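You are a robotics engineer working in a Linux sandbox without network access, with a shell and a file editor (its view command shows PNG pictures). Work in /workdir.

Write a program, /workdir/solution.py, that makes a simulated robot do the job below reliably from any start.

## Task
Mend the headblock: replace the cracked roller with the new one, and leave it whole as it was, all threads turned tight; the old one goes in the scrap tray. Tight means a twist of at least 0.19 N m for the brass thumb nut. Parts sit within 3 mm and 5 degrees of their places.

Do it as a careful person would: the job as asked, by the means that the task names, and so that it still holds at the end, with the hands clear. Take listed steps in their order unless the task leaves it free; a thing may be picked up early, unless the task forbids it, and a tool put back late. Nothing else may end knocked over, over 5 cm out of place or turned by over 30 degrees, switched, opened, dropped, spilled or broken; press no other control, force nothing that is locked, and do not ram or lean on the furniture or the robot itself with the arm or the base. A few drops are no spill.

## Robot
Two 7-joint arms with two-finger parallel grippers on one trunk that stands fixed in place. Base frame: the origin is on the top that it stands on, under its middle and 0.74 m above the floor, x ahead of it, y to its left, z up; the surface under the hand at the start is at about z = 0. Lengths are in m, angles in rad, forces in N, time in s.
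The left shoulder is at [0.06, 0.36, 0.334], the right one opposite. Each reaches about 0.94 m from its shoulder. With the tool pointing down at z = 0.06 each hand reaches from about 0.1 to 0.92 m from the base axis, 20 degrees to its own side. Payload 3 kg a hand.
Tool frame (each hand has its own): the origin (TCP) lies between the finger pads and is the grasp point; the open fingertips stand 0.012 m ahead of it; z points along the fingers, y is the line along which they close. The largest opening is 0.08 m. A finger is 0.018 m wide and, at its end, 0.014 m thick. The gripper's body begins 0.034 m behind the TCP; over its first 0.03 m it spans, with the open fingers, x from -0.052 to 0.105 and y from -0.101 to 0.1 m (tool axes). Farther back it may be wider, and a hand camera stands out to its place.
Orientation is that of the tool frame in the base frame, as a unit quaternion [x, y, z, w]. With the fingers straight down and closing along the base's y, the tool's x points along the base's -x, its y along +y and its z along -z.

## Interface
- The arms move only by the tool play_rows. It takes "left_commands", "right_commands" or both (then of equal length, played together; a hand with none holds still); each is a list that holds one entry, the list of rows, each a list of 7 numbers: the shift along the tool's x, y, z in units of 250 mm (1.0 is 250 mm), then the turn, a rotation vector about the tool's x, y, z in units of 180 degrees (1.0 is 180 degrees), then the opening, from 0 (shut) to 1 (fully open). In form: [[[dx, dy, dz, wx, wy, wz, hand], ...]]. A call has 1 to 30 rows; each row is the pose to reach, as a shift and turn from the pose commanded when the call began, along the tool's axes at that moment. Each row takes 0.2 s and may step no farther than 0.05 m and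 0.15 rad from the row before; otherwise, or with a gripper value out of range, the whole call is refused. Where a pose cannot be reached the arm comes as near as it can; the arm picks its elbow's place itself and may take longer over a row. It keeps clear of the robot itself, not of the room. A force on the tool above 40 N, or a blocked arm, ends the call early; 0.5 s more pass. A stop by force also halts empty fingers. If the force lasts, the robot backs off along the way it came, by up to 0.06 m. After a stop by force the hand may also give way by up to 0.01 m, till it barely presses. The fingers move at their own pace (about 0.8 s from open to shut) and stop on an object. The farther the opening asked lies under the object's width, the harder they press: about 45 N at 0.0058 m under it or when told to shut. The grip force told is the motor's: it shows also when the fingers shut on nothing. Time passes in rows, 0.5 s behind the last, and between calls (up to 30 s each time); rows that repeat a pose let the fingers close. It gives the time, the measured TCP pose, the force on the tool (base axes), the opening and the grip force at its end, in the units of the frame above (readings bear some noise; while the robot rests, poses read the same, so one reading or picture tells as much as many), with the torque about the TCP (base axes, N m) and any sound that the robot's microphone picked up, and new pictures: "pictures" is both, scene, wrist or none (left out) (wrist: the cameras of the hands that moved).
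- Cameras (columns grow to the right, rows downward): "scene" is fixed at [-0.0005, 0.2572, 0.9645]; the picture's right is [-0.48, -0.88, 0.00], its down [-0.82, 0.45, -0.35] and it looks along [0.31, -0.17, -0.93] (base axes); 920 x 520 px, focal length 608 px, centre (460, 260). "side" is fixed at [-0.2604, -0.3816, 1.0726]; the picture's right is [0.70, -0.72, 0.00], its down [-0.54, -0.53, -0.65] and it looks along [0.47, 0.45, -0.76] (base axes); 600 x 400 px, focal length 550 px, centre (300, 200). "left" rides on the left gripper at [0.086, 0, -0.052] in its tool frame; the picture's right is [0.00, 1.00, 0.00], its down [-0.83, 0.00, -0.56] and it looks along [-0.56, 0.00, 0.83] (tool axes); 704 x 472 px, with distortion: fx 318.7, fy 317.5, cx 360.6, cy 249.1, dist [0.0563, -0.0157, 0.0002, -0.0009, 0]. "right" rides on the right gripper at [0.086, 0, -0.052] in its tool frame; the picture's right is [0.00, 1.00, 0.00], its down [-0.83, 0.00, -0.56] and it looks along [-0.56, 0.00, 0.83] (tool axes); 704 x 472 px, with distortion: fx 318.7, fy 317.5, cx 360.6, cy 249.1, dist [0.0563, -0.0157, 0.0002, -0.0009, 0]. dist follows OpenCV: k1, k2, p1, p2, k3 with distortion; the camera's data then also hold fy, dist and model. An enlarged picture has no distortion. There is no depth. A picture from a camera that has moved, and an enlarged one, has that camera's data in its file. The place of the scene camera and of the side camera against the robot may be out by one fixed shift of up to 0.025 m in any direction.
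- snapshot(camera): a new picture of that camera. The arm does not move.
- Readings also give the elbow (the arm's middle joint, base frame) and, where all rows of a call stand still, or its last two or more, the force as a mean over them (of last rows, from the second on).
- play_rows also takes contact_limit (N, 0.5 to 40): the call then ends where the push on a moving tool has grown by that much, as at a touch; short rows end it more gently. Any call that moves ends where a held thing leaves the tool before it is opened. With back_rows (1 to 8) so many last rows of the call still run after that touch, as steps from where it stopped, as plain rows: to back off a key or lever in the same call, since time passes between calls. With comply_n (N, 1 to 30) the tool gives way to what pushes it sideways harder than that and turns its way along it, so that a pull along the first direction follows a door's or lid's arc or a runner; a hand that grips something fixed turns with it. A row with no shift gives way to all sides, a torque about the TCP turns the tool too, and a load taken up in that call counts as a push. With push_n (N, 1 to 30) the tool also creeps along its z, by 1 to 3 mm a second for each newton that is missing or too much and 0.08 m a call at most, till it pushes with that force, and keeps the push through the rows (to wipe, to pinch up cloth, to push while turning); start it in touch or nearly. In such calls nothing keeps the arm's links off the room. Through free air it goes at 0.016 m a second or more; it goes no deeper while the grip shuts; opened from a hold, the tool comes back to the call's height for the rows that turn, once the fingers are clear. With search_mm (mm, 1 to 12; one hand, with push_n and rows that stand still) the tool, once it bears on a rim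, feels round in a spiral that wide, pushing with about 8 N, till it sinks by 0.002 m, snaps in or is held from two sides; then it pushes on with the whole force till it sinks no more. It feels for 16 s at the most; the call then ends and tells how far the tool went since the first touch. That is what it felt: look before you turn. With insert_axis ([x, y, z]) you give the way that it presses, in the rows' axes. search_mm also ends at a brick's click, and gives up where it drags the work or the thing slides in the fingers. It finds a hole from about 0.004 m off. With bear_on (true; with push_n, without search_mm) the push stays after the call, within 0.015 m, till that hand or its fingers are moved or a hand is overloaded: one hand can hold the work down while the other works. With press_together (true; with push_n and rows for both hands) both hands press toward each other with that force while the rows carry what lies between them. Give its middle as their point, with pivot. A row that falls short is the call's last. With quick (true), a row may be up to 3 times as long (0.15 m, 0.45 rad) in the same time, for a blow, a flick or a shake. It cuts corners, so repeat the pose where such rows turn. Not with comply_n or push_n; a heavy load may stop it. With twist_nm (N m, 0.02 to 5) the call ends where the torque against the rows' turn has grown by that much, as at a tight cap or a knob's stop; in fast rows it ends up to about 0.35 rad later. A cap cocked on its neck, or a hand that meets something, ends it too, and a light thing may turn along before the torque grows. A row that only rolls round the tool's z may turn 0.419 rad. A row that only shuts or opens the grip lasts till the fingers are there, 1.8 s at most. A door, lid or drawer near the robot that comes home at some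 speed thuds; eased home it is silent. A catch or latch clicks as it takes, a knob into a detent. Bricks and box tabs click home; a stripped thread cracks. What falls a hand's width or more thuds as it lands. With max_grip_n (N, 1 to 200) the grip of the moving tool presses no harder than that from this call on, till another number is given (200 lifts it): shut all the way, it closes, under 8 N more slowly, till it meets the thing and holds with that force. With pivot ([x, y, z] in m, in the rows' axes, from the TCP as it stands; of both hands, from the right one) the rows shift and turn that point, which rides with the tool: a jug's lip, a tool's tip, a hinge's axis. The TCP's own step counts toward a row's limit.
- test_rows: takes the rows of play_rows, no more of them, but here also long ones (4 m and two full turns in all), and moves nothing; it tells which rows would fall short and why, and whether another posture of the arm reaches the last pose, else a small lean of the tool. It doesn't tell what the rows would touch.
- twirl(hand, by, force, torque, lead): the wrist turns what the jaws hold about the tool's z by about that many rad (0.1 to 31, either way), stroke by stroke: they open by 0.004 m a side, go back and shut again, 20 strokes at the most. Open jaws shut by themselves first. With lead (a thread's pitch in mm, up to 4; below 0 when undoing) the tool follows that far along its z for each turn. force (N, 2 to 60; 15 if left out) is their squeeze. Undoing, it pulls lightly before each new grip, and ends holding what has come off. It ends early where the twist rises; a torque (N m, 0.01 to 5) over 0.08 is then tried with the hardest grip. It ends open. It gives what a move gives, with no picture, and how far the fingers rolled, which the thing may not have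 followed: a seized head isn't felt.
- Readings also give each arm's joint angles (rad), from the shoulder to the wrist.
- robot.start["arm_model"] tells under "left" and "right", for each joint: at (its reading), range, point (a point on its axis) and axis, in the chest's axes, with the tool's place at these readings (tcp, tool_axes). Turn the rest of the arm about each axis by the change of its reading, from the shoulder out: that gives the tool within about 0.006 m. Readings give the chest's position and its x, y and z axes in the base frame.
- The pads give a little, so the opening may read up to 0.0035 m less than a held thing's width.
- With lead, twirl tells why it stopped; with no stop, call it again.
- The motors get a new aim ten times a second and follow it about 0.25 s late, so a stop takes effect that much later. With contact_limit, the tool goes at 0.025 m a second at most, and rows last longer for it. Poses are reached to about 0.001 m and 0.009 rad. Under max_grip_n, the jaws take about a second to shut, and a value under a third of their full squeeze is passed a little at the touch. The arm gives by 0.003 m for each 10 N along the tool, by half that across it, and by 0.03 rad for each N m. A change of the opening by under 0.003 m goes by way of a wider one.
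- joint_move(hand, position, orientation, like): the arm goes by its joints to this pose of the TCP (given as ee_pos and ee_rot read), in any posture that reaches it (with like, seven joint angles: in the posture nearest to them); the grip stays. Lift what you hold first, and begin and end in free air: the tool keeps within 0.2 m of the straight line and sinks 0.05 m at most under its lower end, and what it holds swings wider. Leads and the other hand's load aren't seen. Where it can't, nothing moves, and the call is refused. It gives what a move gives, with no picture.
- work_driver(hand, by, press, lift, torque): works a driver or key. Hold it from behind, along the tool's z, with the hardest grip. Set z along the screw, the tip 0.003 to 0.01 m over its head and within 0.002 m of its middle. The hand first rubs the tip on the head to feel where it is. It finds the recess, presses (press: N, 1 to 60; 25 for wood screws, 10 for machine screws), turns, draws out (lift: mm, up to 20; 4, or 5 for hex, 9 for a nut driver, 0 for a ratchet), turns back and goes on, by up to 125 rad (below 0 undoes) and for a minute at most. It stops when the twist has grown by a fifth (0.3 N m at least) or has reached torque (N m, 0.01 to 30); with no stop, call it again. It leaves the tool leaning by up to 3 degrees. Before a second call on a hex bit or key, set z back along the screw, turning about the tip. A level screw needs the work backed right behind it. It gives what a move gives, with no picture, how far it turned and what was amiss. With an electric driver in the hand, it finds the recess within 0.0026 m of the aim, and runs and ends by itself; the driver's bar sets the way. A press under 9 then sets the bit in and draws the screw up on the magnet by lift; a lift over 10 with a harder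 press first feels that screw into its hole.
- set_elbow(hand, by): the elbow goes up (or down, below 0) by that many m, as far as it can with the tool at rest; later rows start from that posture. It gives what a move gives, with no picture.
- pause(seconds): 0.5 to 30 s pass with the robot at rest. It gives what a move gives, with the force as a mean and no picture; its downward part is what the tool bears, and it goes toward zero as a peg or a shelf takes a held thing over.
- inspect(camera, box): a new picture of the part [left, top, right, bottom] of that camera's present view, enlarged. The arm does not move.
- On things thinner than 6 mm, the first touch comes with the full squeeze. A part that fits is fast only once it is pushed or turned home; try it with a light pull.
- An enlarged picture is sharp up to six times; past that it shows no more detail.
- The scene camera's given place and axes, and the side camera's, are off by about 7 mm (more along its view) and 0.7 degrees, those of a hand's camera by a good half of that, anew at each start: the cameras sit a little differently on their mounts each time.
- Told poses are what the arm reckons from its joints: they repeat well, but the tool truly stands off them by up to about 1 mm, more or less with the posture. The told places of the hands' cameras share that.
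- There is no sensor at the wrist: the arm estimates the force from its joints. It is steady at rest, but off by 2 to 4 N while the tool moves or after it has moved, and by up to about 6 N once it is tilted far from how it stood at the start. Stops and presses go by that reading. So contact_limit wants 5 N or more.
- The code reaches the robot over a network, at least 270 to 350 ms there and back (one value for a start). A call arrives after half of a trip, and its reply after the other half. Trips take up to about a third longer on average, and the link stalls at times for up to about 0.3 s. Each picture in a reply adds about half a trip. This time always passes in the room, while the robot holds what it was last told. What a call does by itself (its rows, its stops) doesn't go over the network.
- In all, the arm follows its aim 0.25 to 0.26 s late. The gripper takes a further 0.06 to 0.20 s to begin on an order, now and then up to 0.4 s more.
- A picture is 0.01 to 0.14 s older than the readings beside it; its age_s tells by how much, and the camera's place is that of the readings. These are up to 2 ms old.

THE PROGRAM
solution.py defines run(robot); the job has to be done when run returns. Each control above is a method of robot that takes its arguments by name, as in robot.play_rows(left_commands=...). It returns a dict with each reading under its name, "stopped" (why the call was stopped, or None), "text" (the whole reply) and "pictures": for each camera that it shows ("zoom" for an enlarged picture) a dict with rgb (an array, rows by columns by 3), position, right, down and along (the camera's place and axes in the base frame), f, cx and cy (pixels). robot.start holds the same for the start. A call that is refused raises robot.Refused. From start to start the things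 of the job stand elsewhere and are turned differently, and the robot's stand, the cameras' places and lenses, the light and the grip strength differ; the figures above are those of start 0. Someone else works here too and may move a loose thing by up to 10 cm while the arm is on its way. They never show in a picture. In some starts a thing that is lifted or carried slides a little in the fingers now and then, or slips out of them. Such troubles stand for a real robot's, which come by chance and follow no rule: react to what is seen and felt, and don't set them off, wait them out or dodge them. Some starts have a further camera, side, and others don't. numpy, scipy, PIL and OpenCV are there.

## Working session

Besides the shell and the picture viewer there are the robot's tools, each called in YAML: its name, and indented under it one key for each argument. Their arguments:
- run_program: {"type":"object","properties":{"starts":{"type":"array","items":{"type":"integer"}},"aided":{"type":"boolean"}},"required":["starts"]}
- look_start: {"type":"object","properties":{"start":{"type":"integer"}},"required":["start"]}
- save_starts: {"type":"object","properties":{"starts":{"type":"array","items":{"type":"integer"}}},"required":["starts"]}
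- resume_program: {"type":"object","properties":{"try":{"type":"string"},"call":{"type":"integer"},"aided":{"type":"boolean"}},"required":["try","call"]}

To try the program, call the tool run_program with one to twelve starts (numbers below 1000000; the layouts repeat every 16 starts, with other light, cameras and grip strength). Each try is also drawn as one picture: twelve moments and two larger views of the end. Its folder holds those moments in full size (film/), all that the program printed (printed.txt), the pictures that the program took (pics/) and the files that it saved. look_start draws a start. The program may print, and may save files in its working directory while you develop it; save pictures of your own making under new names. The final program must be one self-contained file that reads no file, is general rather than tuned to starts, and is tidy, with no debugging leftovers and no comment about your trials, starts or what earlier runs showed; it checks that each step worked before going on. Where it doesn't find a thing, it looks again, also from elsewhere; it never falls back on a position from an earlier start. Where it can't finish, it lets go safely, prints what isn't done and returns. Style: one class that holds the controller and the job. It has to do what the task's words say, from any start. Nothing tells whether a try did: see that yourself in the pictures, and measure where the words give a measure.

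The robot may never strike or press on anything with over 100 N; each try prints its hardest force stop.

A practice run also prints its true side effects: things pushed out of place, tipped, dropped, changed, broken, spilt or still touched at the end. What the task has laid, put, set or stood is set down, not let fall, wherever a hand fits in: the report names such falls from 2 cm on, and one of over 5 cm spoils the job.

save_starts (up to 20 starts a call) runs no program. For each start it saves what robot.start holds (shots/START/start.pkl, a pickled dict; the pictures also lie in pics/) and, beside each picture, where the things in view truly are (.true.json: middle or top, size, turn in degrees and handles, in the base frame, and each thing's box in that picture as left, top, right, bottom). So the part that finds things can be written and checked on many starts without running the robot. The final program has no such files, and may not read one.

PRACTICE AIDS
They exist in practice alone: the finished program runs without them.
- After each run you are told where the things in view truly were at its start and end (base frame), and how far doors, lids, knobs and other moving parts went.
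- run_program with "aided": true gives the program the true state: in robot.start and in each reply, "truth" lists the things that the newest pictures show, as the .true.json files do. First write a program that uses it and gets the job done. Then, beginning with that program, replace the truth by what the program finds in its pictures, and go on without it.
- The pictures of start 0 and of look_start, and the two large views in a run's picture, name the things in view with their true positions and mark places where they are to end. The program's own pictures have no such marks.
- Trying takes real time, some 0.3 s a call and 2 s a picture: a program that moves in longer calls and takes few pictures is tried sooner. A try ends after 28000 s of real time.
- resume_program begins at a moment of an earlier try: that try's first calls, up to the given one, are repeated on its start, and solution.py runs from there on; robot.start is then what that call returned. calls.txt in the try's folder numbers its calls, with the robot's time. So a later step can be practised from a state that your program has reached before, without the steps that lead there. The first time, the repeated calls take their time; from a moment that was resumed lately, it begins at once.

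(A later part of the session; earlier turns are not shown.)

View /workdir/tmp/a.png

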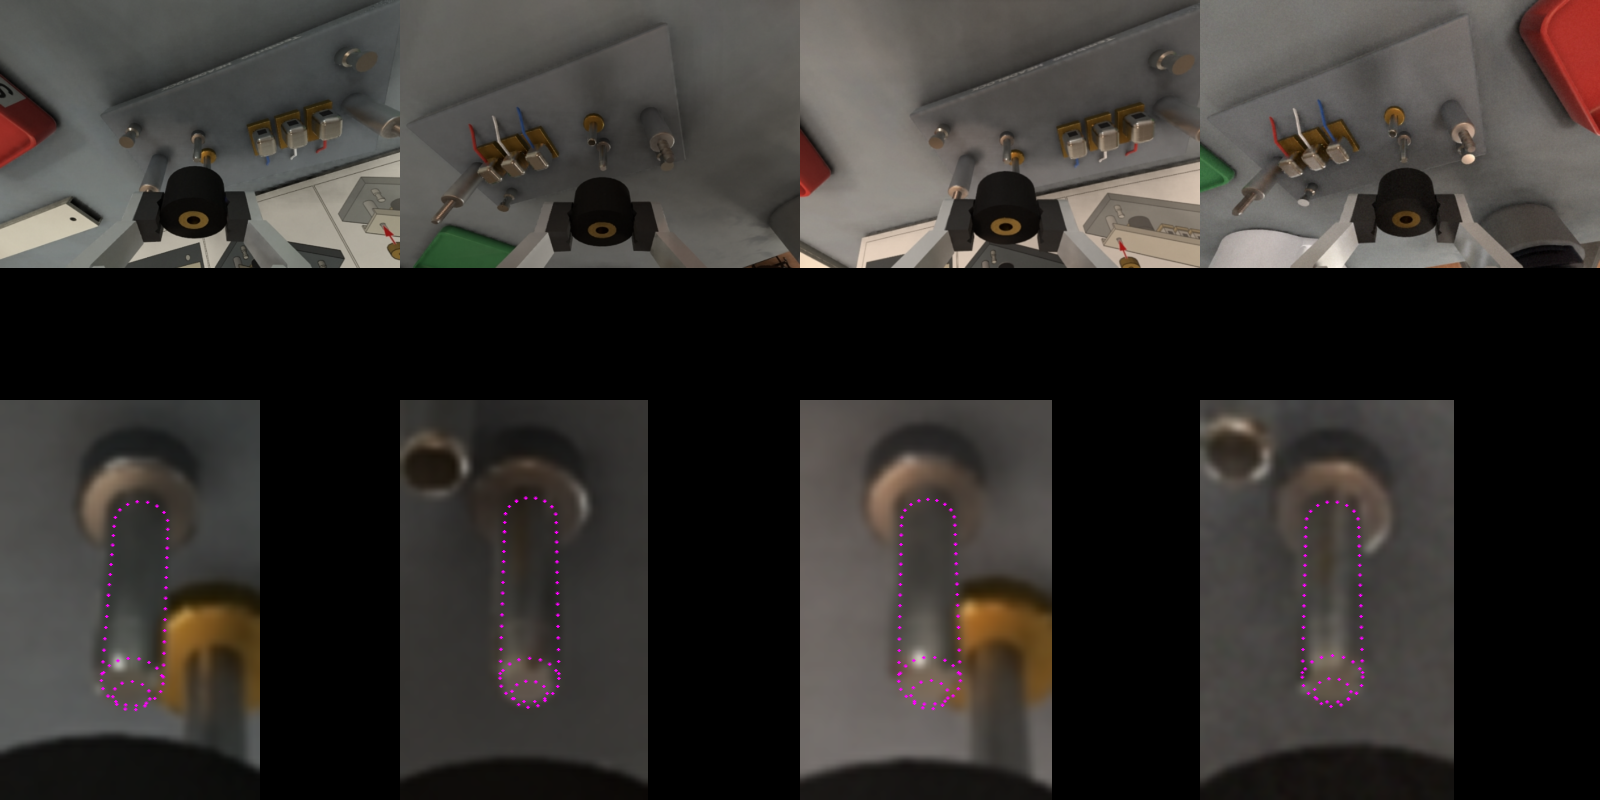

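```bash
cd /workdir && wc -l dev/*.py && cat dev/a_geom.py
```

```text
   188 dev/a_geom.py
   450 dev/b_vision.py
    69 dev/base.py
     6 dev/build.py
   242 dev/c_motion.py
   674 dev/d_job.py
    23 dev/e1.py
     9 dev/e10.py
    14 dev/e11.py
    22 dev/e2.py
    32 dev/e3.py
    28 dev/e4.py
    20 dev/e5.py
    33 dev/e6.py
    28 dev/e7.py
    15 dev/e8.py
    44 dev/e9.py
    17 dev/e_dev.py
     9 dev/ed.py
     4 dev/f_run.py
    31 dev/k1.py
    50 dev/kin.py
    71 dev/lib.py
    12 dev/mont.py
     9 dev/moved.py
     8 dev/pk2png.py
     8 dev/truth.py
    11 dev/undef.py
  2127 total
"""Mends the headblock: nuts off, cover off, roller swapped, cover on, nuts tight."""
from contextlib import suppress
from types import SimpleNamespace

import cv2
import numpy as np
from scipy import ndimage
from scipy.spatial import cKDTree
from scipy.spatial.transform import Rotation

UP = np.array([0.0, 0.0, 1.0])
SIDE = {'right': 1.0, 'left': -1.0}
FULL_OPENING = 0.08
FINGERTIP = 0.012


# ---------------------------------------------------------------- poses

def turned(vector):
    return Rotation.from_rotvec(vector).as_matrix()


def turn_between(first, second):
    """The rotation vector that takes the first axes to the second, in the first axes."""
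    return Rotation.from_matrix(first.T @ second).as_rotvec()


def spun(yaw):
    return turned(yaw * UP)


def pointing_down(yaw, lean=0.0):
    """Tool axes with the camera looking toward yaw; a lean raises the camera's side."""
    return spun(yaw) @ np.diag([-1.0, 1.0, -1.0]) @ turned([0.0, lean, 0.0])


def yaw_of(axes):
    return np.arctan2(-axes[0, 1], axes[1, 1])


def heading(yaw):
    return np.array([np.cos(yaw), np.sin(yaw), 0.0])


def wrapped(angle, period=2 * np.pi):
    return (angle + period / 2) % period - period / 2


def at_height(point, z):
    return np.array([point[0], point[1], z])


def apart(first, second):
    return np.hypot(first[..., 0] - second[..., 0], first[..., 1] - second[..., 1])


def placed(point, axes):
    return SimpleNamespace(at=np.array(point, float), axes=axes)


def raised(pose, by):
    return placed(pose.at + by * UP, pose.axes)


def within(frame, pose):
    """The pose in the frame's own axes."""
    return placed((pose.at - frame.at) @ frame.axes, frame.axes.T @ pose.axes)


def joined(frame, pose):
    """The pose, given in the frame's own axes, in the base frame."""
    return placed(frame.at + frame.axes @ pose.at, frame.axes @ pose.axes)


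def glide(start, end, step=0.04, turn=0.14, sweep=None):
    """Poses from start (left out) to end; sweep is the change of yaw, if not the shortest."""
    if sweep is None:
        sweep = wrapped(yaw_of(end.axes) - yaw_of(start.axes))
    tilt = turn_between(spun(sweep) @ start.axes, end.axes)
    count = max(np.linalg.norm(end.at - start.at) / step, (abs(sweep) + np.linalg.norm(tilt)) / turn)
    count = max(1, int(np.ceil(count)))
    return [placed(start.at + share * (end.at - start.at), spun(share * sweep) @ start.axes @ turned(share * tilt))
            for share in np.arange(1, count + 1) / count]


# ---------------------------------------------------------------- the arms and what they must miss

def read_arm(start, hand):
    model, chest = start['arm_model'][hand], np.array(start['chest position'])
    frame = np.array(start['chest axes']).T
    low, high = np.array(model['range']).T
    axes = np.array(model['axis']) @ frame.T
    return SimpleNamespace(
        zero=np.array(model['at']), low=low, high=high, side=SIDE[hand],
        points=np.array(model['point']) @ frame.T + chest, axes=axes / np.linalg.norm(axes, axis=1)[:, None],
        tcp=frame @ model['tcp'] + chest,
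        tool=Rotation.from_matrix(frame @ np.array(model['tool_axes']).T).as_matrix())


def forward(arm, postures):
    """Joint points, joint axes, TCP and tool axes for many postures."""
    postures = np.atleast_2d(postures)
    frame, shift = np.tile(np.eye(3), (len(postures), 1, 1)), np.zeros((len(postures), 3))
    points, axes = [], []
    for joint in range(7):
        points.append(frame @ arm.points[joint] + shift)
        axes.append(frame @ arm.axes[joint])
        frame = frame @ turned(np.outer(postures[:, joint] - arm.zero[joint], arm.axes[joint]))
        shift = points[-1] - frame @ arm.points[joint]
    return np.stack(points, 1), np.stack(axes, 1), frame @ arm.tcp + shift, frame @ arm.tool


def inverse(arm, postures, at, tool_axes, rounds=25):
    """The nearest postures that reach the poses, and by how much each misses."""
    postures = np.atleast_2d(postures).copy()
    for _ in range(rounds):
        points, axes, tcp, tool = forward(arm, postures)
        twist = Rotation.from_matrix(tool_axes @ tool.transpose(0, 2, 1)).as_rotvec()
        error = np.hstack([at - tcp, 0.3 * twist])
        miss = np.linalg.norm(error, axis=1)
        if miss.max() < 3e-4:
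            break
        rates = np.concatenate([np.cross(axes, tcp[:, None] - points), 0.3 * axes], 2)
        damped = rates.transpose(0, 2, 1) @ rates + 1e-4 * np.eye(6)
        change = (rates @ np.linalg.solve(damped, error[..., None]))[..., 0]
        change *= np.minimum(1, 0.4 / (np.abs(change).max(1, keepdims=True) + 1e-9))
        postures = np.clip(postures + change, arm.low, arm.high)
    return postures, miss


def seed_posture(arm, pose, swivel):
    """A rough elbow-up posture for the pose, with the elbow swung outward by swivel."""
    reach = pose.at - arm.points[0]
    bearing = arm.side * np.arctan2(reach[1], reach[0])
    middle = (arm.low[6] + arm.high[6]) / 2
    roll = middle + wrapped(bearing - arm.side * yaw_of(pose.axes) + 0.5 * swivel - middle)
    posture = [bearing - swivel, 0.4, swivel, 2.2, -0.8 * swivel, 0.6, roll]
    return np.clip(posture, arm.low + 0.1, arm.high - 0.1)


def arm_balls(arm, postures):
    """The arm as balls: 7 for its foot and shoulder, then the links, then 9 for the hand."""
    points, axes, tcp, tool = forward(arm, postures)
    shoulder, upper, elbow, wrist = points[:, 0], points[:, 2], points[:, 3], points[:, 5]
    forearm = axes[:, 4] * np.sign(np.sum(axes[:, 4] * (wrist - elbow), 1))[:, None]
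    x, y, z = tool[..., 0], tool[..., 1], tool[..., 2]
    balls = [(shoulder - k * UP, r) for k, r in ((0.29, 0.095), (0.21, 0.08), (0.13, 0.07), (0.06, 0.07))]
    balls += [(shoulder + k * axes[:, 1], 0.065) for k in (-0.07, 0, 0.07)]
    balls += [(shoulder + k * (upper - shoulder), 0.065) for k in (0.25, 0.45, 0.65, 0.85)]
    balls += [(elbow + k * axes[:, 3], 0.06) for k in (-0.055, 0, 0.055)]
    balls += [(wrist - k * forearm, 0.058) for k in (0.33, 0.27, 0.21)]
    balls += [(wrist - k * forearm - 0.075 * axes[:, 5], 0.04) for k in (0.14, 0.07, 0)]
    balls += [(wrist, 0.055)]
    balls += [(tcp - k * z, 0.05) for k in (0.245, 0.19, 0.135)]
    balls += [(tcp - 0.066 * z + k * y, 0.035) for k in (-0.07, -0.035, 0, 0.035, 0.07)]
    balls += [(tcp - 0.062 * z + 0.085 * x, 0.035)]
    return np.stack([centre for centre, _ in balls], 1), np.array([radius for _, radius in balls])


def posture_margin(arm, postures, other_balls):
    """How far the postures stay from the trunk, the other arm, the own foot and the joints' ends."""
    postures = np.atleast_2d(postures)
    centres, radii = arm_balls(arm, postures)
    moving, sizes = centres[:, 7:], radii[7:]
    trunk = np.hypot(moving[..., 0], moving[..., 1]) - 0.03 - sizes
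    bracket = np.maximum(np.abs(moving - [0.0, 0.0, 0.05]) - [0.075, 0.035, 0.06], 0)
    bracket = np.linalg.norm(bracket, axis=2) - sizes
    other = np.linalg.norm(moving[:, :, None] - other_balls[0][0], axis=3) - sizes[:, None] - other_balls[1]
    own = np.linalg.norm(centres[:, -10:, None] - centres[:, None, :7], axis=3) - radii[-10:, None] - radii[:7]
    joints = 0.2 * np.minimum(postures - arm.low, arm.high - postures).min(1)
    return np.min([trunk.min(1), bracket.min(1), other.min((1, 2)), own.min((1, 2)), joints], axis=0)


def hand_margin(pose, opening, tops, load=None):
    """How far the hand stays from the tops of things. Each box is (x, y, half x, half y, lowest z)."""
    local = (tops[apart(tops, pose.at) < 0.3] - pose.at) @ pose.axes
    if not len(local):
        return 0.1
    half = opening / 2
    boxes = [(0, 0, 0.052, 0.101, -0.034), (0.08, 0, 0.032, 0.03, -0.032),
             (0, 0, 0.009, half + 0.014, FINGERTIP), (0, 0, 0.011, half + 0.034, -0.008)]
    boxes = np.array(boxes + ([load] if load else []))
    beyond = np.stack([np.abs(local[:, None, 0] - boxes[:, 0]) - boxes[:, 2],
                       np.abs(local[:, None, 1] - boxes[:, 1]) - boxes[:, 3],
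                       local[:, None, 2] - boxes[:, 4]], 2)
    return (np.linalg.norm(np.maximum(beyond, 0), axis=2) + np.minimum(beyond.max(2), 0)).min()
```

```bash
cd /workdir && cat dev/b_vision.py
```

```text
# ---------------------------------------------------------------- pictures

def ramp(value, low, high):
    return np.clip((value - low) / (high - low), 0, 1)


def shades_of(rgb):
    """For each colour of interest, how much each pixel has it (0 to 1), judged against the grey table."""
    logs = np.log(rgb + 4)
    sample = logs[::6, ::6].reshape(-1, 3)
    grey = (np.abs(np.diff(sample, axis=1)).max(1) < 0.2) & (sample.mean(1) > 3.8) & (sample.mean(1) < 5.15)
    red, green, blue = np.moveaxis(logs - np.median(sample[grey] if grey.any() else sample, axis=0), 2, 0)
    warm, yellow, light = red - green, green - blue, (red + green + blue) / 3
    tint = np.maximum(np.abs(warm), np.abs(yellow))
    cream = ramp(light, 0.1, 0.3) * ramp(warm + yellow, 0.03, 0.08) * ramp(tint, 0.3, 0.2)
    return {
        'brass': ramp(yellow, 0.2, 0.4) * ramp(yellow - warm, 0.05, 0.2) * ramp(warm, -0.15, -0.03),
        'brown': ramp(yellow, 0.15, 0.25) * ramp(warm, 0.15, 0.25) * ramp(warm, 0.8, 0.6),
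        'red': ramp(warm, 0.55, 0.8), 'green': ramp(warm, -0.25, -0.45) * ramp(yellow, 0.1, 0.3),
        'dark': ramp(light, -0.55, -0.9) * ramp(tint, 0.45, 0.3), 'cream': cream,
        'table': ramp(tint, 0.14, 0.1) * ramp(light, -1.0, -0.8) * ramp(light, 0.7, 0.55) * (1 - cream)}


def view_of(picture, mount):
    """A picture with its camera. The error of the mount (turn, shift) is shared by all views of a hand."""
    rgb = cv2.GaussianBlur(picture['rgb'].astype(np.float32), (0, 0), 0.7)
    axes = Rotation.from_matrix(np.array([picture[name] for name in ('right', 'down', 'along')]).T).as_matrix()
    return SimpleNamespace(
        rgb=rgb, told=placed(picture['position'], axes), mount=mount, shades=shades_of(rgb),
        focal=np.array([picture['f'], picture.get('fy', picture['f'])]),
        middle=np.array([picture['cx'], picture['cy']]), lens=np.array(picture.get('dist', np.zeros(5))),
        clear=np.ones(rgb.shape[:2], np.float32))


def eye_of(view):
    return placed(view.told.at + view.told.axes @ view.mount[3:], view.told.axes @ turned(view.mount[:3]))


def project(view, points):
    """The pixels of the points; far outside the picture for those that the lens doesn't take in."""
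    eye = eye_of(view)
    local = (points - eye.at) @ eye.axes
    x, y = np.moveaxis(local[..., :2] / np.maximum(local[..., 2:], 1e-4), -1, 0)
    k1, k2, p1, p2, k3 = view.lens
    square = np.minimum(x * x + y * y, 2.5)
    radial = 1 + square * (k1 + square * (k2 + square * k3))
    bent = np.stack([x * radial + 2 * p1 * x * y + p2 * (square + 2 * x * x),
                     y * radial + 2 * p2 * x * y + p1 * (square + 2 * y * y)], -1)
    return np.where((square < 2.5)[..., None], bent * view.focal + view.middle, -1e3)


def sampled(image, pixels):
    grid = np.ascontiguousarray(pixels if pixels.ndim == 3 else pixels[None], np.float32)
    values = cv2.remap(image, grid, None, cv2.INTER_LINEAR)
    return values if pixels.ndim == 3 else values[0]


def hide(view, points, border=4):
    """Marks what lies behind the hull of the points as not seen."""
    pixels = project(view, points)
    pixels = pixels[pixels[:, 0] > -999]
    if len(pixels) > 2:
        hull = cv2.convexHull(np.round(pixels).astype(np.int32))
        cv2.fillConvexPoly(view.clear, hull, 0)
        cv2.polylines(view.clear, [hull], True, 0, 2 * border)


def carried(pose, points):
    return np.asarray(points) @ pose.axes.T + pose.at


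# ---------------------------------------------------------------- fitting shapes to the edges in pictures

def edges_of(shape, eye):
    """Points and directions of the edges that show from the eye, in the shape's own frame."""
    points, directions = [], []

    def spacing(point):
        return np.linalg.norm(point - eye) / 130

    def arc(middle, radius, start, end):
        count = int(np.ceil(radius * (end - start) / spacing(middle))) + 1
        angles = start + (end - start) * (np.arange(count) + 0.5) / count
        outward = np.stack([np.cos(angles), np.sin(angles), 0 * angles], 1)
        points.append(middle + radius * outward)
        directions.append(np.cross(UP, outward))

    def line(start, end):
        length = np.linalg.norm(end - start)
        count = int(length / (1.5 * spacing((start + end) / 2))) + 1
        points.append(start + np.outer((np.arange(count) + 0.5) / count, end - start))
        directions.append(np.tile((end - start) / length, (count, 1)))

    for x, y, radius, low, high in shape.rounds:
        toward = np.arctan2(eye[1] - y, eye[0] - x)
        half = np.arccos(radius / max(radius, np.hypot(eye[0] - x, eye[1] - y)))
        for z, whole in ((low, eye[2] < low), (high, eye[2] > high)):
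            if whole or half > 0.5:
                arc(np.array([x, y, z]), radius, toward - (np.pi if whole else half), toward + (np.pi if whole else half))
        if half > 0.5:
            for side in (toward - half, toward + half):
                line(np.array([x, y, low]) + radius * heading(side), np.array([x, y, high]) + radius * heading(side))
    for x, y, radius, z in shape.rings:
        if eye[2] / z > 1:
            arc(np.array([x, y, z]), radius, 0, 2 * np.pi)
    for start, end in shape.lines:
        line(np.array(start), np.array(end))
    for start, end in shape.skirts:
        outward = at_height(np.add(start, end) / 2, 0)
        if (eye - start) @ outward > 0:
            line(np.array(start), np.array(end))
    return np.vstack(points), np.vstack(directions)


def probe(view, shape, pose, reach):
    """The contrast across the shape's edges within reach pixels, and how each edge moves with the pose and mount."""
    eye = eye_of(view)
    points, directions = edges_of(shape, (eye.at - pose.at) @ pose.axes)
    points, directions = carried(pose, points), directions @ pose.axes.T
    pixels = project(view, points)
    inside = sampled(view.clear, pixels) > 0.99
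    inside &= (pixels > 4).all(1) & (pixels < np.array(view.clear.shape[::-1]) - 5).all(1)
    if inside.sum() < 6:
        return None
    points, directions, pixels = points[inside], directions[inside], pixels[inside]
    rates = np.stack([project(view, points + 1e-5 * axis) - pixels for axis in np.eye(3)], 2) / 1e-5
    along = (rates @ directions[..., None])[..., 0]
    along /= np.linalg.norm(along, axis=1, keepdims=True) + 1e-9
    across = along[:, ::-1] * [1, -1]
    rate = (across[:, None] @ rates)[:, 0]
    strip = pixels[:, None] + np.arange(-reach - 1, reach + 2)[:, None] * across[:, None]
    before, middle, after = (sampled(view.rgb, strip + side * along[:, None]) for side in (-1, 0, 1))
    colours = before + middle + after
    change = np.linalg.norm(colours[:, 2:] - colours[:, :-2], axis=2) / 3
    sideways = np.linalg.norm(after - before, axis=2)[:, 1:-1]
    contrast = np.maximum(change - sideways, 0) / (np.linalg.norm(middle, axis=2).mean(1, keepdims=True) + 60)
    return SimpleNamespace(
        change=change, contrast=contrast * sampled(view.clear, strip[:, 1:-1]),
        by_pose=np.hstack([rate, np.cross(points - pose.at, rate)]),
        by_mount=-np.hstack([np.cross(points - eye.at, rate) @ eye.axes, rate @ eye.axes]))


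def firmness(contrast):
    return contrast / (contrast + 0.06)


def nudged(pose, change):
    return placed(pose.at + change[:3], turned(change[3:]) @ pose.axes)


def gap_between(first, second):
    return np.concatenate([second.at - first.at, first.axes @ turn_between(first.axes, second.axes)])


def sweep(views, shape, pose, spans, frame=np.eye(3), reach=18):
    """The pose within the spans (three shifts, three turns) at which the shape's edges meet most contrast."""
    probes = [found for found in (probe(view, shape, pose, reach) for view in views) if found]
    if not probes:
        return pose
    rates, firm = np.vstack([p.by_pose for p in probes]), firmness(np.vstack([p.contrast for p in probes]))
    best, dice = np.zeros(6), np.random.default_rng(0)
    for scale in (1.0, 0.35, 0.12):
        tries = best + scale * dice.uniform(-1, 1, (1200, 6)) * spans @ np.kron(np.eye(2), frame.T)
        tries[0] = best
        offsets = np.round(tries @ rates.T).astype(int)
        scores = firm[np.arange(len(firm)), np.clip(offsets + reach, 0, 2 * reach)] * (np.abs(offsets) <= reach)
        best = tries[scores.sum(1).argmax()]
    return nudged(pose, best)


def matched(found):
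    """For each probed edge, how many pixels off the likeliest edge in the picture is, and its weight."""
    reach = found.change.shape[1] // 2
    before, peak, after = found.change[:, :-2], found.change[:, 1:-1], found.change[:, 2:]
    offsets = np.arange(1 - reach, reach) + 0.5 * (before - after) / np.minimum(before - 2 * peak + after, -1e-6)
    firm = firmness(found.contrast[:, 1:-1]) * ((peak >= before) & (peak > after))
    choice = np.arange(len(firm)), (firm / (1 + (np.clip(offsets, -9, 9) / 2) ** 2)).argmax(1)
    return np.clip(offsets[choice], -reach, reach), firm[choice]


def fit(views, shape, pose, spreads, frame=np.eye(3), rounds=4):
    """The pose that lays the shape's edges on those in the pictures, with the share of edges that agree.
    The spreads tell how far it may stray: three shifts and three turns along the frame's axes."""
    basis = np.kron(np.eye(2), frame) * spreads
    away, quality = np.zeros(6), 0.0
    for _ in range(rounds):
        probes = [found for found in (probe(view, shape, pose, 4) for view in views) if found]
        if not probes:
            break
        offsets, firm = np.hstack([matched(found) for found in probes])
        rates, step = np.vstack([found.by_pose for found in probes]) @ basis, np.zeros(6)
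        for _ in range(5):
            weights = firm / (1 + ((offsets - rates @ step) / 0.6) ** 2) ** 2
            step = np.linalg.solve(rates.T * weights @ rates + np.eye(6), rates.T * weights @ offsets - away)
        away, pose = away + step, nudged(pose, basis @ step)
        quality = np.sum((np.abs(offsets - rates @ step) < 1) * ramp(firm, 0.2, 0.5)) / max(len(firm), 30)
    return SimpleNamespace(at=pose.at, axes=pose.axes, quality=quality)


def refined(views, shape, pose, span, rise=0.0002, turn=0.0, tilt=0.0):
    """The pose near the given one that suits the edges best."""
    near = sweep(views, shape, pose, (span, span, rise, tilt, tilt, turn))
    return fit(views, shape, near, (0.003, 0.003, rise, tilt, tilt, turn))


def in_fingers(view, shape, tool, grip):
    """The pose of a held part, which may have slid along the fingers or tipped between them since it had that grip."""
    spreads, spans = (0.0006, 0.0003, 0.003, 0.002, 0.04, 0.002), (0.001, 0, 0.003, 0, 0.6 * shape.wobble, 0)
    best = fit([view], shape, joined(tool, grip), spreads, tool.axes)
    for tip in shape.wobble * np.array([0, -1, 1, -2, 2]):
        for slide in (0, 0.005, 0.01, -0.005) if best.quality < 0.75 else ():
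            guess = joined(tool, placed(grip.at + (0, 0, slide), turned([0, tip, 0]) @ grip.axes))
            found = fit([view], shape, sweep([view], shape, guess, spans, tool.axes), spreads, tool.axes)
            best = found if found.quality > best.quality + 0.03 else best
    return best


def calibrate(views, shape, guesses):
    """Corrects the views' mount so that the shape, guessed in each view, stands in one place in all of them."""
    pose, mount = guesses[0], views[0].mount
    scales = np.array([0.01] * 3 + [0.004] * 3 + [0.02, 0.02, 0, 0, 0, 0.1])
    away = np.concatenate([mount / scales[:6], np.zeros(6)])
    owns = [fit([view], shape, guess, [0.005] * 3 + [0.02] * 3, rounds=6) for view, guess in zip(views, guesses)]
    for _ in range(5):
        probes = [(found, own) for found, own in ((probe(view, shape, own, 4), own) for view, own in zip(views, owns)) if found]
        offsets, firm = np.hstack([matched(found) for found, _ in probes])
        offsets += np.concatenate([found.by_pose @ gap_between(pose, own) for found, own in probes])
        rates = np.vstack([np.hstack([found.by_mount, found.by_pose]) for found, _ in probes]) * scales
        step = np.zeros(12)
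        for width in (1, 0.8, 0.8) if owns[0] is pose else (30, 8, 4, 2, 1):
            weights = 0.2 * firm / (1 + ((offsets - rates @ step) / width) ** 2)
            step = np.linalg.solve(rates.T * weights @ rates + np.eye(12), rates.T * weights @ offsets - away)
        away += step
        mount += (step * scales)[:6]
        pose = nudged(pose, (step * scales)[6:])
        owns = [pose] * len(views)
    return pose


# ---------------------------------------------------------------- finding things by their colours

def overhead(views, shade, grid):
    """How much the views, on average, show the shade at the grid's points."""
    total, seen = 0, 0
    for view in views:
        pixels = project(view, grid)
        clear = sampled(view.clear, pixels)
        total, seen = total + clear * sampled(view.shades[shade], pixels), seen + clear
    return (total / np.maximum(seen, 1)).astype(np.float32)


def likely_poses(views, shape, middle, reach, yaws, count=3):
    """The upright poses at the middle's height, within reach of it, where the shape's colours show best."""
    cell = shape.cell
    radius = max(np.hypot(abs(x) + hx, abs(y) + hy) + ring[1] for _, _, _, (x, y, hx, hy), ring in shape.colours)
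    rim = int(np.ceil(radius / cell))
    xs, ys = (centre + cell * np.arange(-rim - int(far / cell), rim + int(far / cell) + 1)
              for centre, far in zip(middle, np.broadcast_to(reach, 2)))
    plane = np.stack([*np.meshgrid(xs, ys, indexing='ij'), np.full((len(xs), len(ys)), middle[2])], -1)
    maps = {(shade, z): overhead(views, shade, plane + z * UP) for shade, z in {patch[:2] for patch in shape.colours}}
    around = cell * np.stack(np.meshgrid(*[np.arange(-rim, rim + 1)] * 2, indexing='ij'), -1)
    scores = []
    for yaw in yaws:
        local, kernels = around @ spun(yaw)[:2, :2], dict.fromkeys(maps, 0)
        for shade, z, weight, (x, y, hx, hy), (inner, outer) in shape.colours:
            distance = np.linalg.norm(np.maximum(np.abs(local - [x, y]) - [hx, hy], 0), axis=2)
            region = (distance >= inner) & (distance <= outer)
            kernels[shade, z] = kernels[shade, z] + weight * region / region.sum()
        scores.append(sum(cv2.filter2D(maps[key], -1, kernels[key].astype(np.float32)) for key in maps))
    scores = np.array(scores)[:, rim:-rim, rim:-rim]
    peaks = np.argwhere((scores == ndimage.maximum_filter(scores, (5, 11, 11))) & (scores > 0.15))
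    peaks = sorted(peaks, key=lambda peak: -scores[tuple(peak)])[:count]
    return [(scores[turn, row, column], placed(plane[row + rim, column + rim], spun(yaws[turn])))
            for turn, row, column in peaks]


def sightings(views, shape, middle, reach, yaws=(0.0,), count=3):
    """The likely poses, fitted to the edges, best first; each has a merit from its colours and edges."""
    found = []
    for score, pose in likely_poses(views, shape, middle, reach, yaws, count):
        pose = refined(views, shape, pose, 1.5 * shape.cell, turn=0.1 * (len(yaws) > 1))
        pose.colour, pose.merit = score, score * pose.quality
        found.append(pose)
    return sorted(found, key=lambda pose: -pose.merit)


def tumbled(views, shape, middle, reach):
    """Like sightings, for a part that may lie at any height and in any attitude."""
    spots = [spot for height in np.arange(0, 0.075, 0.008)
             for spot in likely_poses(views, shape.blob, at_height(middle, shape.half[2] + height), reach, shape.yaws)]
    chosen = []
    for score, pose in sorted(spots, key=lambda spot: -spot[0]):
        if all(np.linalg.norm(pose.at - other.at) > 0.02 for _, other in chosen):
            chosen.append((score, pose))
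    found, turn = [], 0.05 * (len(shape.yaws) > 1)
    for score, spot in chosen[:5]:
        poses = [refined(views, shape, placed(spot.at, spot.axes @ turned(tilt)), 0.006, 0.007, turn, shape.wobble)
                 for tilt in shape.tilts]
        poses = sorted(poses, key=lambda pose: -pose.quality)[:3]
        pose = max((refined(views, shape, pose, 0.002, 0.002, turn / 3, shape.wobble / 3) for pose in poses),
                   key=lambda pose: pose.quality)
        pose.colour, pose.merit = score, min(score, 0.6) / 0.6 * pose.quality
        found.append(pose)
    return sorted(found, key=lambda pose: -pose.merit)


# ---------------------------------------------------------------- the things
# Each shape has its origin in its middle (fixed things: on the table) and z up. Its edges are
# rounds (x, y, radius, low, high), rings (x, y, radius, z) and lines; its colours are patches
# (shade, z, weight, box, range of distance from the box); its tops are points to keep clear of.

def frame_lines(half_x, half_y, z, x=0.0, y=0.0, corner=0.0):
    return [((x - half_x + corner, y + side * half_y, z), (x + half_x - corner, y + side * half_y, z)) for side in (-1, 1)] \
        + [((x + side * half_x, y - half_y + corner, z), (x + side * half_x, y + half_y - corner, z)) for side in (-1, 1)]


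def slab(half_x, half_y, z, x=0.0, y=0.0):
    xs, ys = (np.linspace(-half, half, int(half / 0.005) + 2) for half in (half_x, half_y))
    return np.array([(x + along, y + across, z) for along in xs for across in ys])


def disc(radius, z, x=0.0, y=0.0):
    return np.array([(x, y, z) + radius * heading(angle) for angle in np.linspace(0, 2 * np.pi, int(800 * radius) + 5)])


def shaped(cell=0.002, rounds=(), rings=(), lines=(), skirts=(), **more):
    return SimpleNamespace(cell=cell, rounds=rounds, rings=rings, lines=lines, skirts=skirts, **more)


def tray_shape(shade, half_x, half_y, height):
    box = (0, 0, half_x - 0.008, half_y - 0.008)
    rim = [np.linspace(start, end, 15) for start, end in frame_lines(half_x - 0.002, half_y - 0.002, height)]
    return shaped(0.004, lines=frame_lines(half_x, half_y, height, corner=0.012),
                  colours=[(shade, 0.6 * height, 1, box, (0, 0.003)), (shade, 0.6 * height, -1.5, box, (0.02, 0.035))],
                  tops=np.vstack(rim + [slab(half_x, half_y, TRAY_FLOOR)]), half=(half_x, half_y))


def round_part(shade, radius, half_height, steepest, **more):
    tilts = [tilt * heading(way) for tilt in np.arange(0, steepest + 0.1, np.pi / 6)
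             for way in np.linspace(0, 2 * np.pi, max(1, round(12 * np.sin(tilt))), endpoint=False)]
    blob = shaped(colours=[(shade, 0.0, 1, POINT, (0, 0.75 * radius)), (shade, 0.0, -1, POINT, (1.6 * radius, 2.1 * radius))])
    return shaped(tops=disc(radius, half_height), half=(radius, radius, half_height),
                  blob=blob, yaws=(0.0,), tilts=tilts, wobble=0.27, **more)


def roller_shape(shade):
    return round_part(
        shade, 0.016, 0.01, np.pi / 2, widths=(0.028, 0.034), rounds=[(0, 0, 0.016, -0.01, 0.01)],
        rings=[(0, 0, radius, z) for radius in (0.003, 0.007) for z in (-0.0102, 0.0102)],
        colours=[('brass', 0.01, 0.6, POINT, (0.003, 0.0065)), ('brass', 0.01, -0.6, POINT, (0.01, 0.016)),
                 (shade, 0.01, 0.6, POINT, (0.009, 0.014)), (shade, 0.0, -0.4, POINT, (0.03, 0.04))])


def closed_block(nuts):
    """The headblock with its cover on, and with the given nuts: the middle of each, or None where it is off."""
    on = [nut for nut in nuts if nut is not None]
    off = [stud for stud, nut in zip(STUDS, nuts) if nut is None]
    return shaped(
        0.004, lines=frame_lines(0.094, 0.025, 0.058), skirts=frame_lines(0.094, 0.025, 0.047)[:2],
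        rounds=[(x, y, 0.01325, z - 0.003, z + 0.007) for x, y, z in on] + [(x, y, 0.0029, 0.059, 0.069) for x, y, _ in off],
        rings=[(x, y, 0.00315, z + 0.007) for x, y, z in on] + [(x, y, 0.002, 0.07) for x, y, _ in off],
        colours=[('cream', 0.058, 1 - 0.25 * len(on), (0, 0, 0.085 - 0.015 * len(on), 0.016), (0, 0.003)),
                 ('cream', 0.058, -0.5, (0, 0, 0.085, 0.016), (0.02, 0.032))]
        + [('brass', z + 0.004, 0.3, (x, y, 0, 0), (0, 0.011)) for x, y, z in on])


POINT = (0, 0, 0, 0)
TRAY_FLOOR = 0.004
STUDS = np.array([[0.078, 0.0, 0.0], [-0.078, 0.0, 0.0]])
SPINDLE = np.array([0.036, -0.012, 0.0])
NUT_SEAT, COVER_SEAT, ROLLER_SEAT = 0.065, 0.0525, 0.034
NUT = round_part(
    'brass', 0.0135, 0.007, np.pi, widths=(0.0225, 0.0285),
    rounds=[(0, 0, 0.01325, -0.003, 0.007)], rings=[(0, 0, 0.00315, z) for z in (-0.007, 0.007)],
    colours=[('brass', 0.004, 1, POINT, (0.005, 0.012)), ('brass', 0.004, -1, POINT, (0.02, 0.028))])
NEW_ROLLER, OLD_ROLLER = roller_shape('dark'), roller_shape('brown')
COVER = shaped(
    0.004, lines=frame_lines(0.094, 0.025, 0.0055), skirts=frame_lines(0.094, 0.025, -0.0055)[:2],
    rings=[(x, y, 0.0038, 0.0055) for x, y, _ in STUDS],
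    colours=[('cream', 0.0055, 1, (0, 0, 0.085, 0.016), (0, 0.003)), ('cream', 0.0055, -1, (0, 0, 0.085, 0.016), (0.02, 0.032))],
    tops=slab(0.094, 0.025, 0.0055), half=(0.094, 0.025, 0.0055), widths=(0.046, 0.053), wobble=0.07,
    yaws=np.radians(np.arange(0, 180, 5)), tilts=[(x, y, 0) for x in (-0.25, 0, 0.25) for y in np.linspace(-0.39, 0.39, 7)])
COVER.blob = COVER
STUD = shaped(rounds=[(0, 0, 0.0029, 0.059, 0.069)], rings=[(0, 0, 0.002, 0.07)])
BLOCK = shaped(
    0.003, rings=[(x, y, 0.007, 0.054) for x, y, _ in STUDS] + [(x, y, 0.002, 0.07) for x, y, _ in STUDS]
    + [(0.08, -0.036, 0.005, 0.038), (-0.07, -0.036, 0.005, 0.038), (0.036, 0.0095, 0.0076, 0.022)],
    rounds=[(x, y, 0.0029, 0.055, 0.069) for x, y, _ in STUDS],
    lines=frame_lines(0.1, 0.055, 0.016) + sum((frame_lines(0.0085, 0.015, 0.022, x, 0.006) for x in (-0.054, -0.033, -0.012)), []),
    colours=[('brass', 0.022, 1.4, (-0.033, 0.006, 0.028, 0.013), (0, 0.002)),
             ('brass', 0.022, -2, (-0.033, 0.006, 0.028, 0.013), (0.01, 0.022)),
             ('brass', 0.022, 0.3, (0.036, 0.0095, 0, 0), (0, 0.008)),
             ('table', 0.016, 0.3, (0, -0.035, 0.06, 0.008), (0, 0.002)), ('cream', 0.016, -1, (0, 0, 0.09, 0.045), (0, 0.002))],
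    tops=np.vstack([slab(0.1, 0.055, 0.016), slab(0.03, 0.012, 0.04, -0.033, 0.004), disc(0.003, 0.046, 0.036, 0.0095),
                    disc(0.005, 0.038, 0.08, -0.036), disc(0.005, 0.038, -0.07, -0.036)]
                   + [disc(radius, z, x, y) for x, y, _ in STUDS for radius, z in ((0.007, 0.054), (0.003, 0.07))]),
    half=(0.1, 0.055))
SCRAP_TRAY, SPARES_TRAY = tray_shape('red', 0.064, 0.054, 0.028), tray_shape('green', 0.069, 0.0535, 0.012)
LEAFLET = shaped(
    0.005, lines=[((-0.21, -0.0965, 0.002), (0.21, -0.0965, 0.002))]
    + [((x, -0.0965, 0.002), (x, 0.0, 0.133)) for x in (-0.21, 0.21)],
    colours=[('cream', 0.015, 0.8, (0, -0.085, 0.2, 0.006), (0, 0.003)), ('cream', 0.0, -1.2, (0, -0.118, 0.2, 0.008), (0, 0.003))]
    + [('cream', 0.12, weight, (x, -0.009, 0.006, 0.02), (0, 0.003))
       for x, weight in ((-0.235, -0.5), (-0.198, 0.3), (0.198, 0.3), (0.235, -0.5))],
    tops=np.array([(x, y, 0.003 + 1.373 * (y + 0.0965)) for x, y, _ in slab(0.21, 0.0965, 0)]), half=(0.21, 0.0965))


def finger_corners(opening, side):
    """A finger's corners in the tool's frame."""
    return np.array([(x, side * (opening / 2 + y), z) for x in (-0.011, 0.011)
                     for y, z in ((0, 0.012), (0.015, 0.012), (0, -0.012), (0.04, -0.02), (0.02, -0.04), (0.06, -0.04))])


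def corners_of(shape):
    return np.array([(x, y, z) for x in (-1, 1) for y in (-1, 1) for z in (-1, 1)]) * shape.half


def bearing_of(pose):
    return np.arctan2(pose.axes[1, 0], pose.axes[0, 0])


def tilt_of(pose):
    return np.arccos(np.clip(pose.axes[2, 2], -1, 1))


def depth_of(shape, axes):
    """How far a part with these axes reaches down below its middle."""
    return np.hypot(*axes[2, :2] * shape.half[:2]) + abs(axes[2, 2]) * shape.half[2]


def over(points, shape, pose, border=0.0):
    """Which points are over the shape's footprint."""
    return (np.abs(((points - pose.at) @ spun(bearing_of(pose)))[..., :2]) < np.array(shape.half[:2]) + border).all(-1)


ROOM = np.stack(np.meshgrid(np.arange(0.0, 0.65, 0.01), np.arange(-0.55, 0.62, 0.01), np.arange(0, 0.11, 0.015),
                            indexing='ij'), -1)


def shows(view, points, shade):
    """Whether the points that the view takes in have that shade, nearly all."""
    pixels = project(view, points)
    clear = sampled(view.clear, pixels) > 0.99
    return np.sum(sampled(view.shades[shade], pixels)[clear] < 0.3) <= 0.2 * clear.sum()


def seen_empty(view):
    """The points of ROOM through which the view shows bare table."""
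    pixels = project(view, ROOM.reshape(len(ROOM), -1, 3))
    return (sampled(view.shades['table'] * view.clear, pixels) > 0.5).reshape(ROOM.shape[:3])
```

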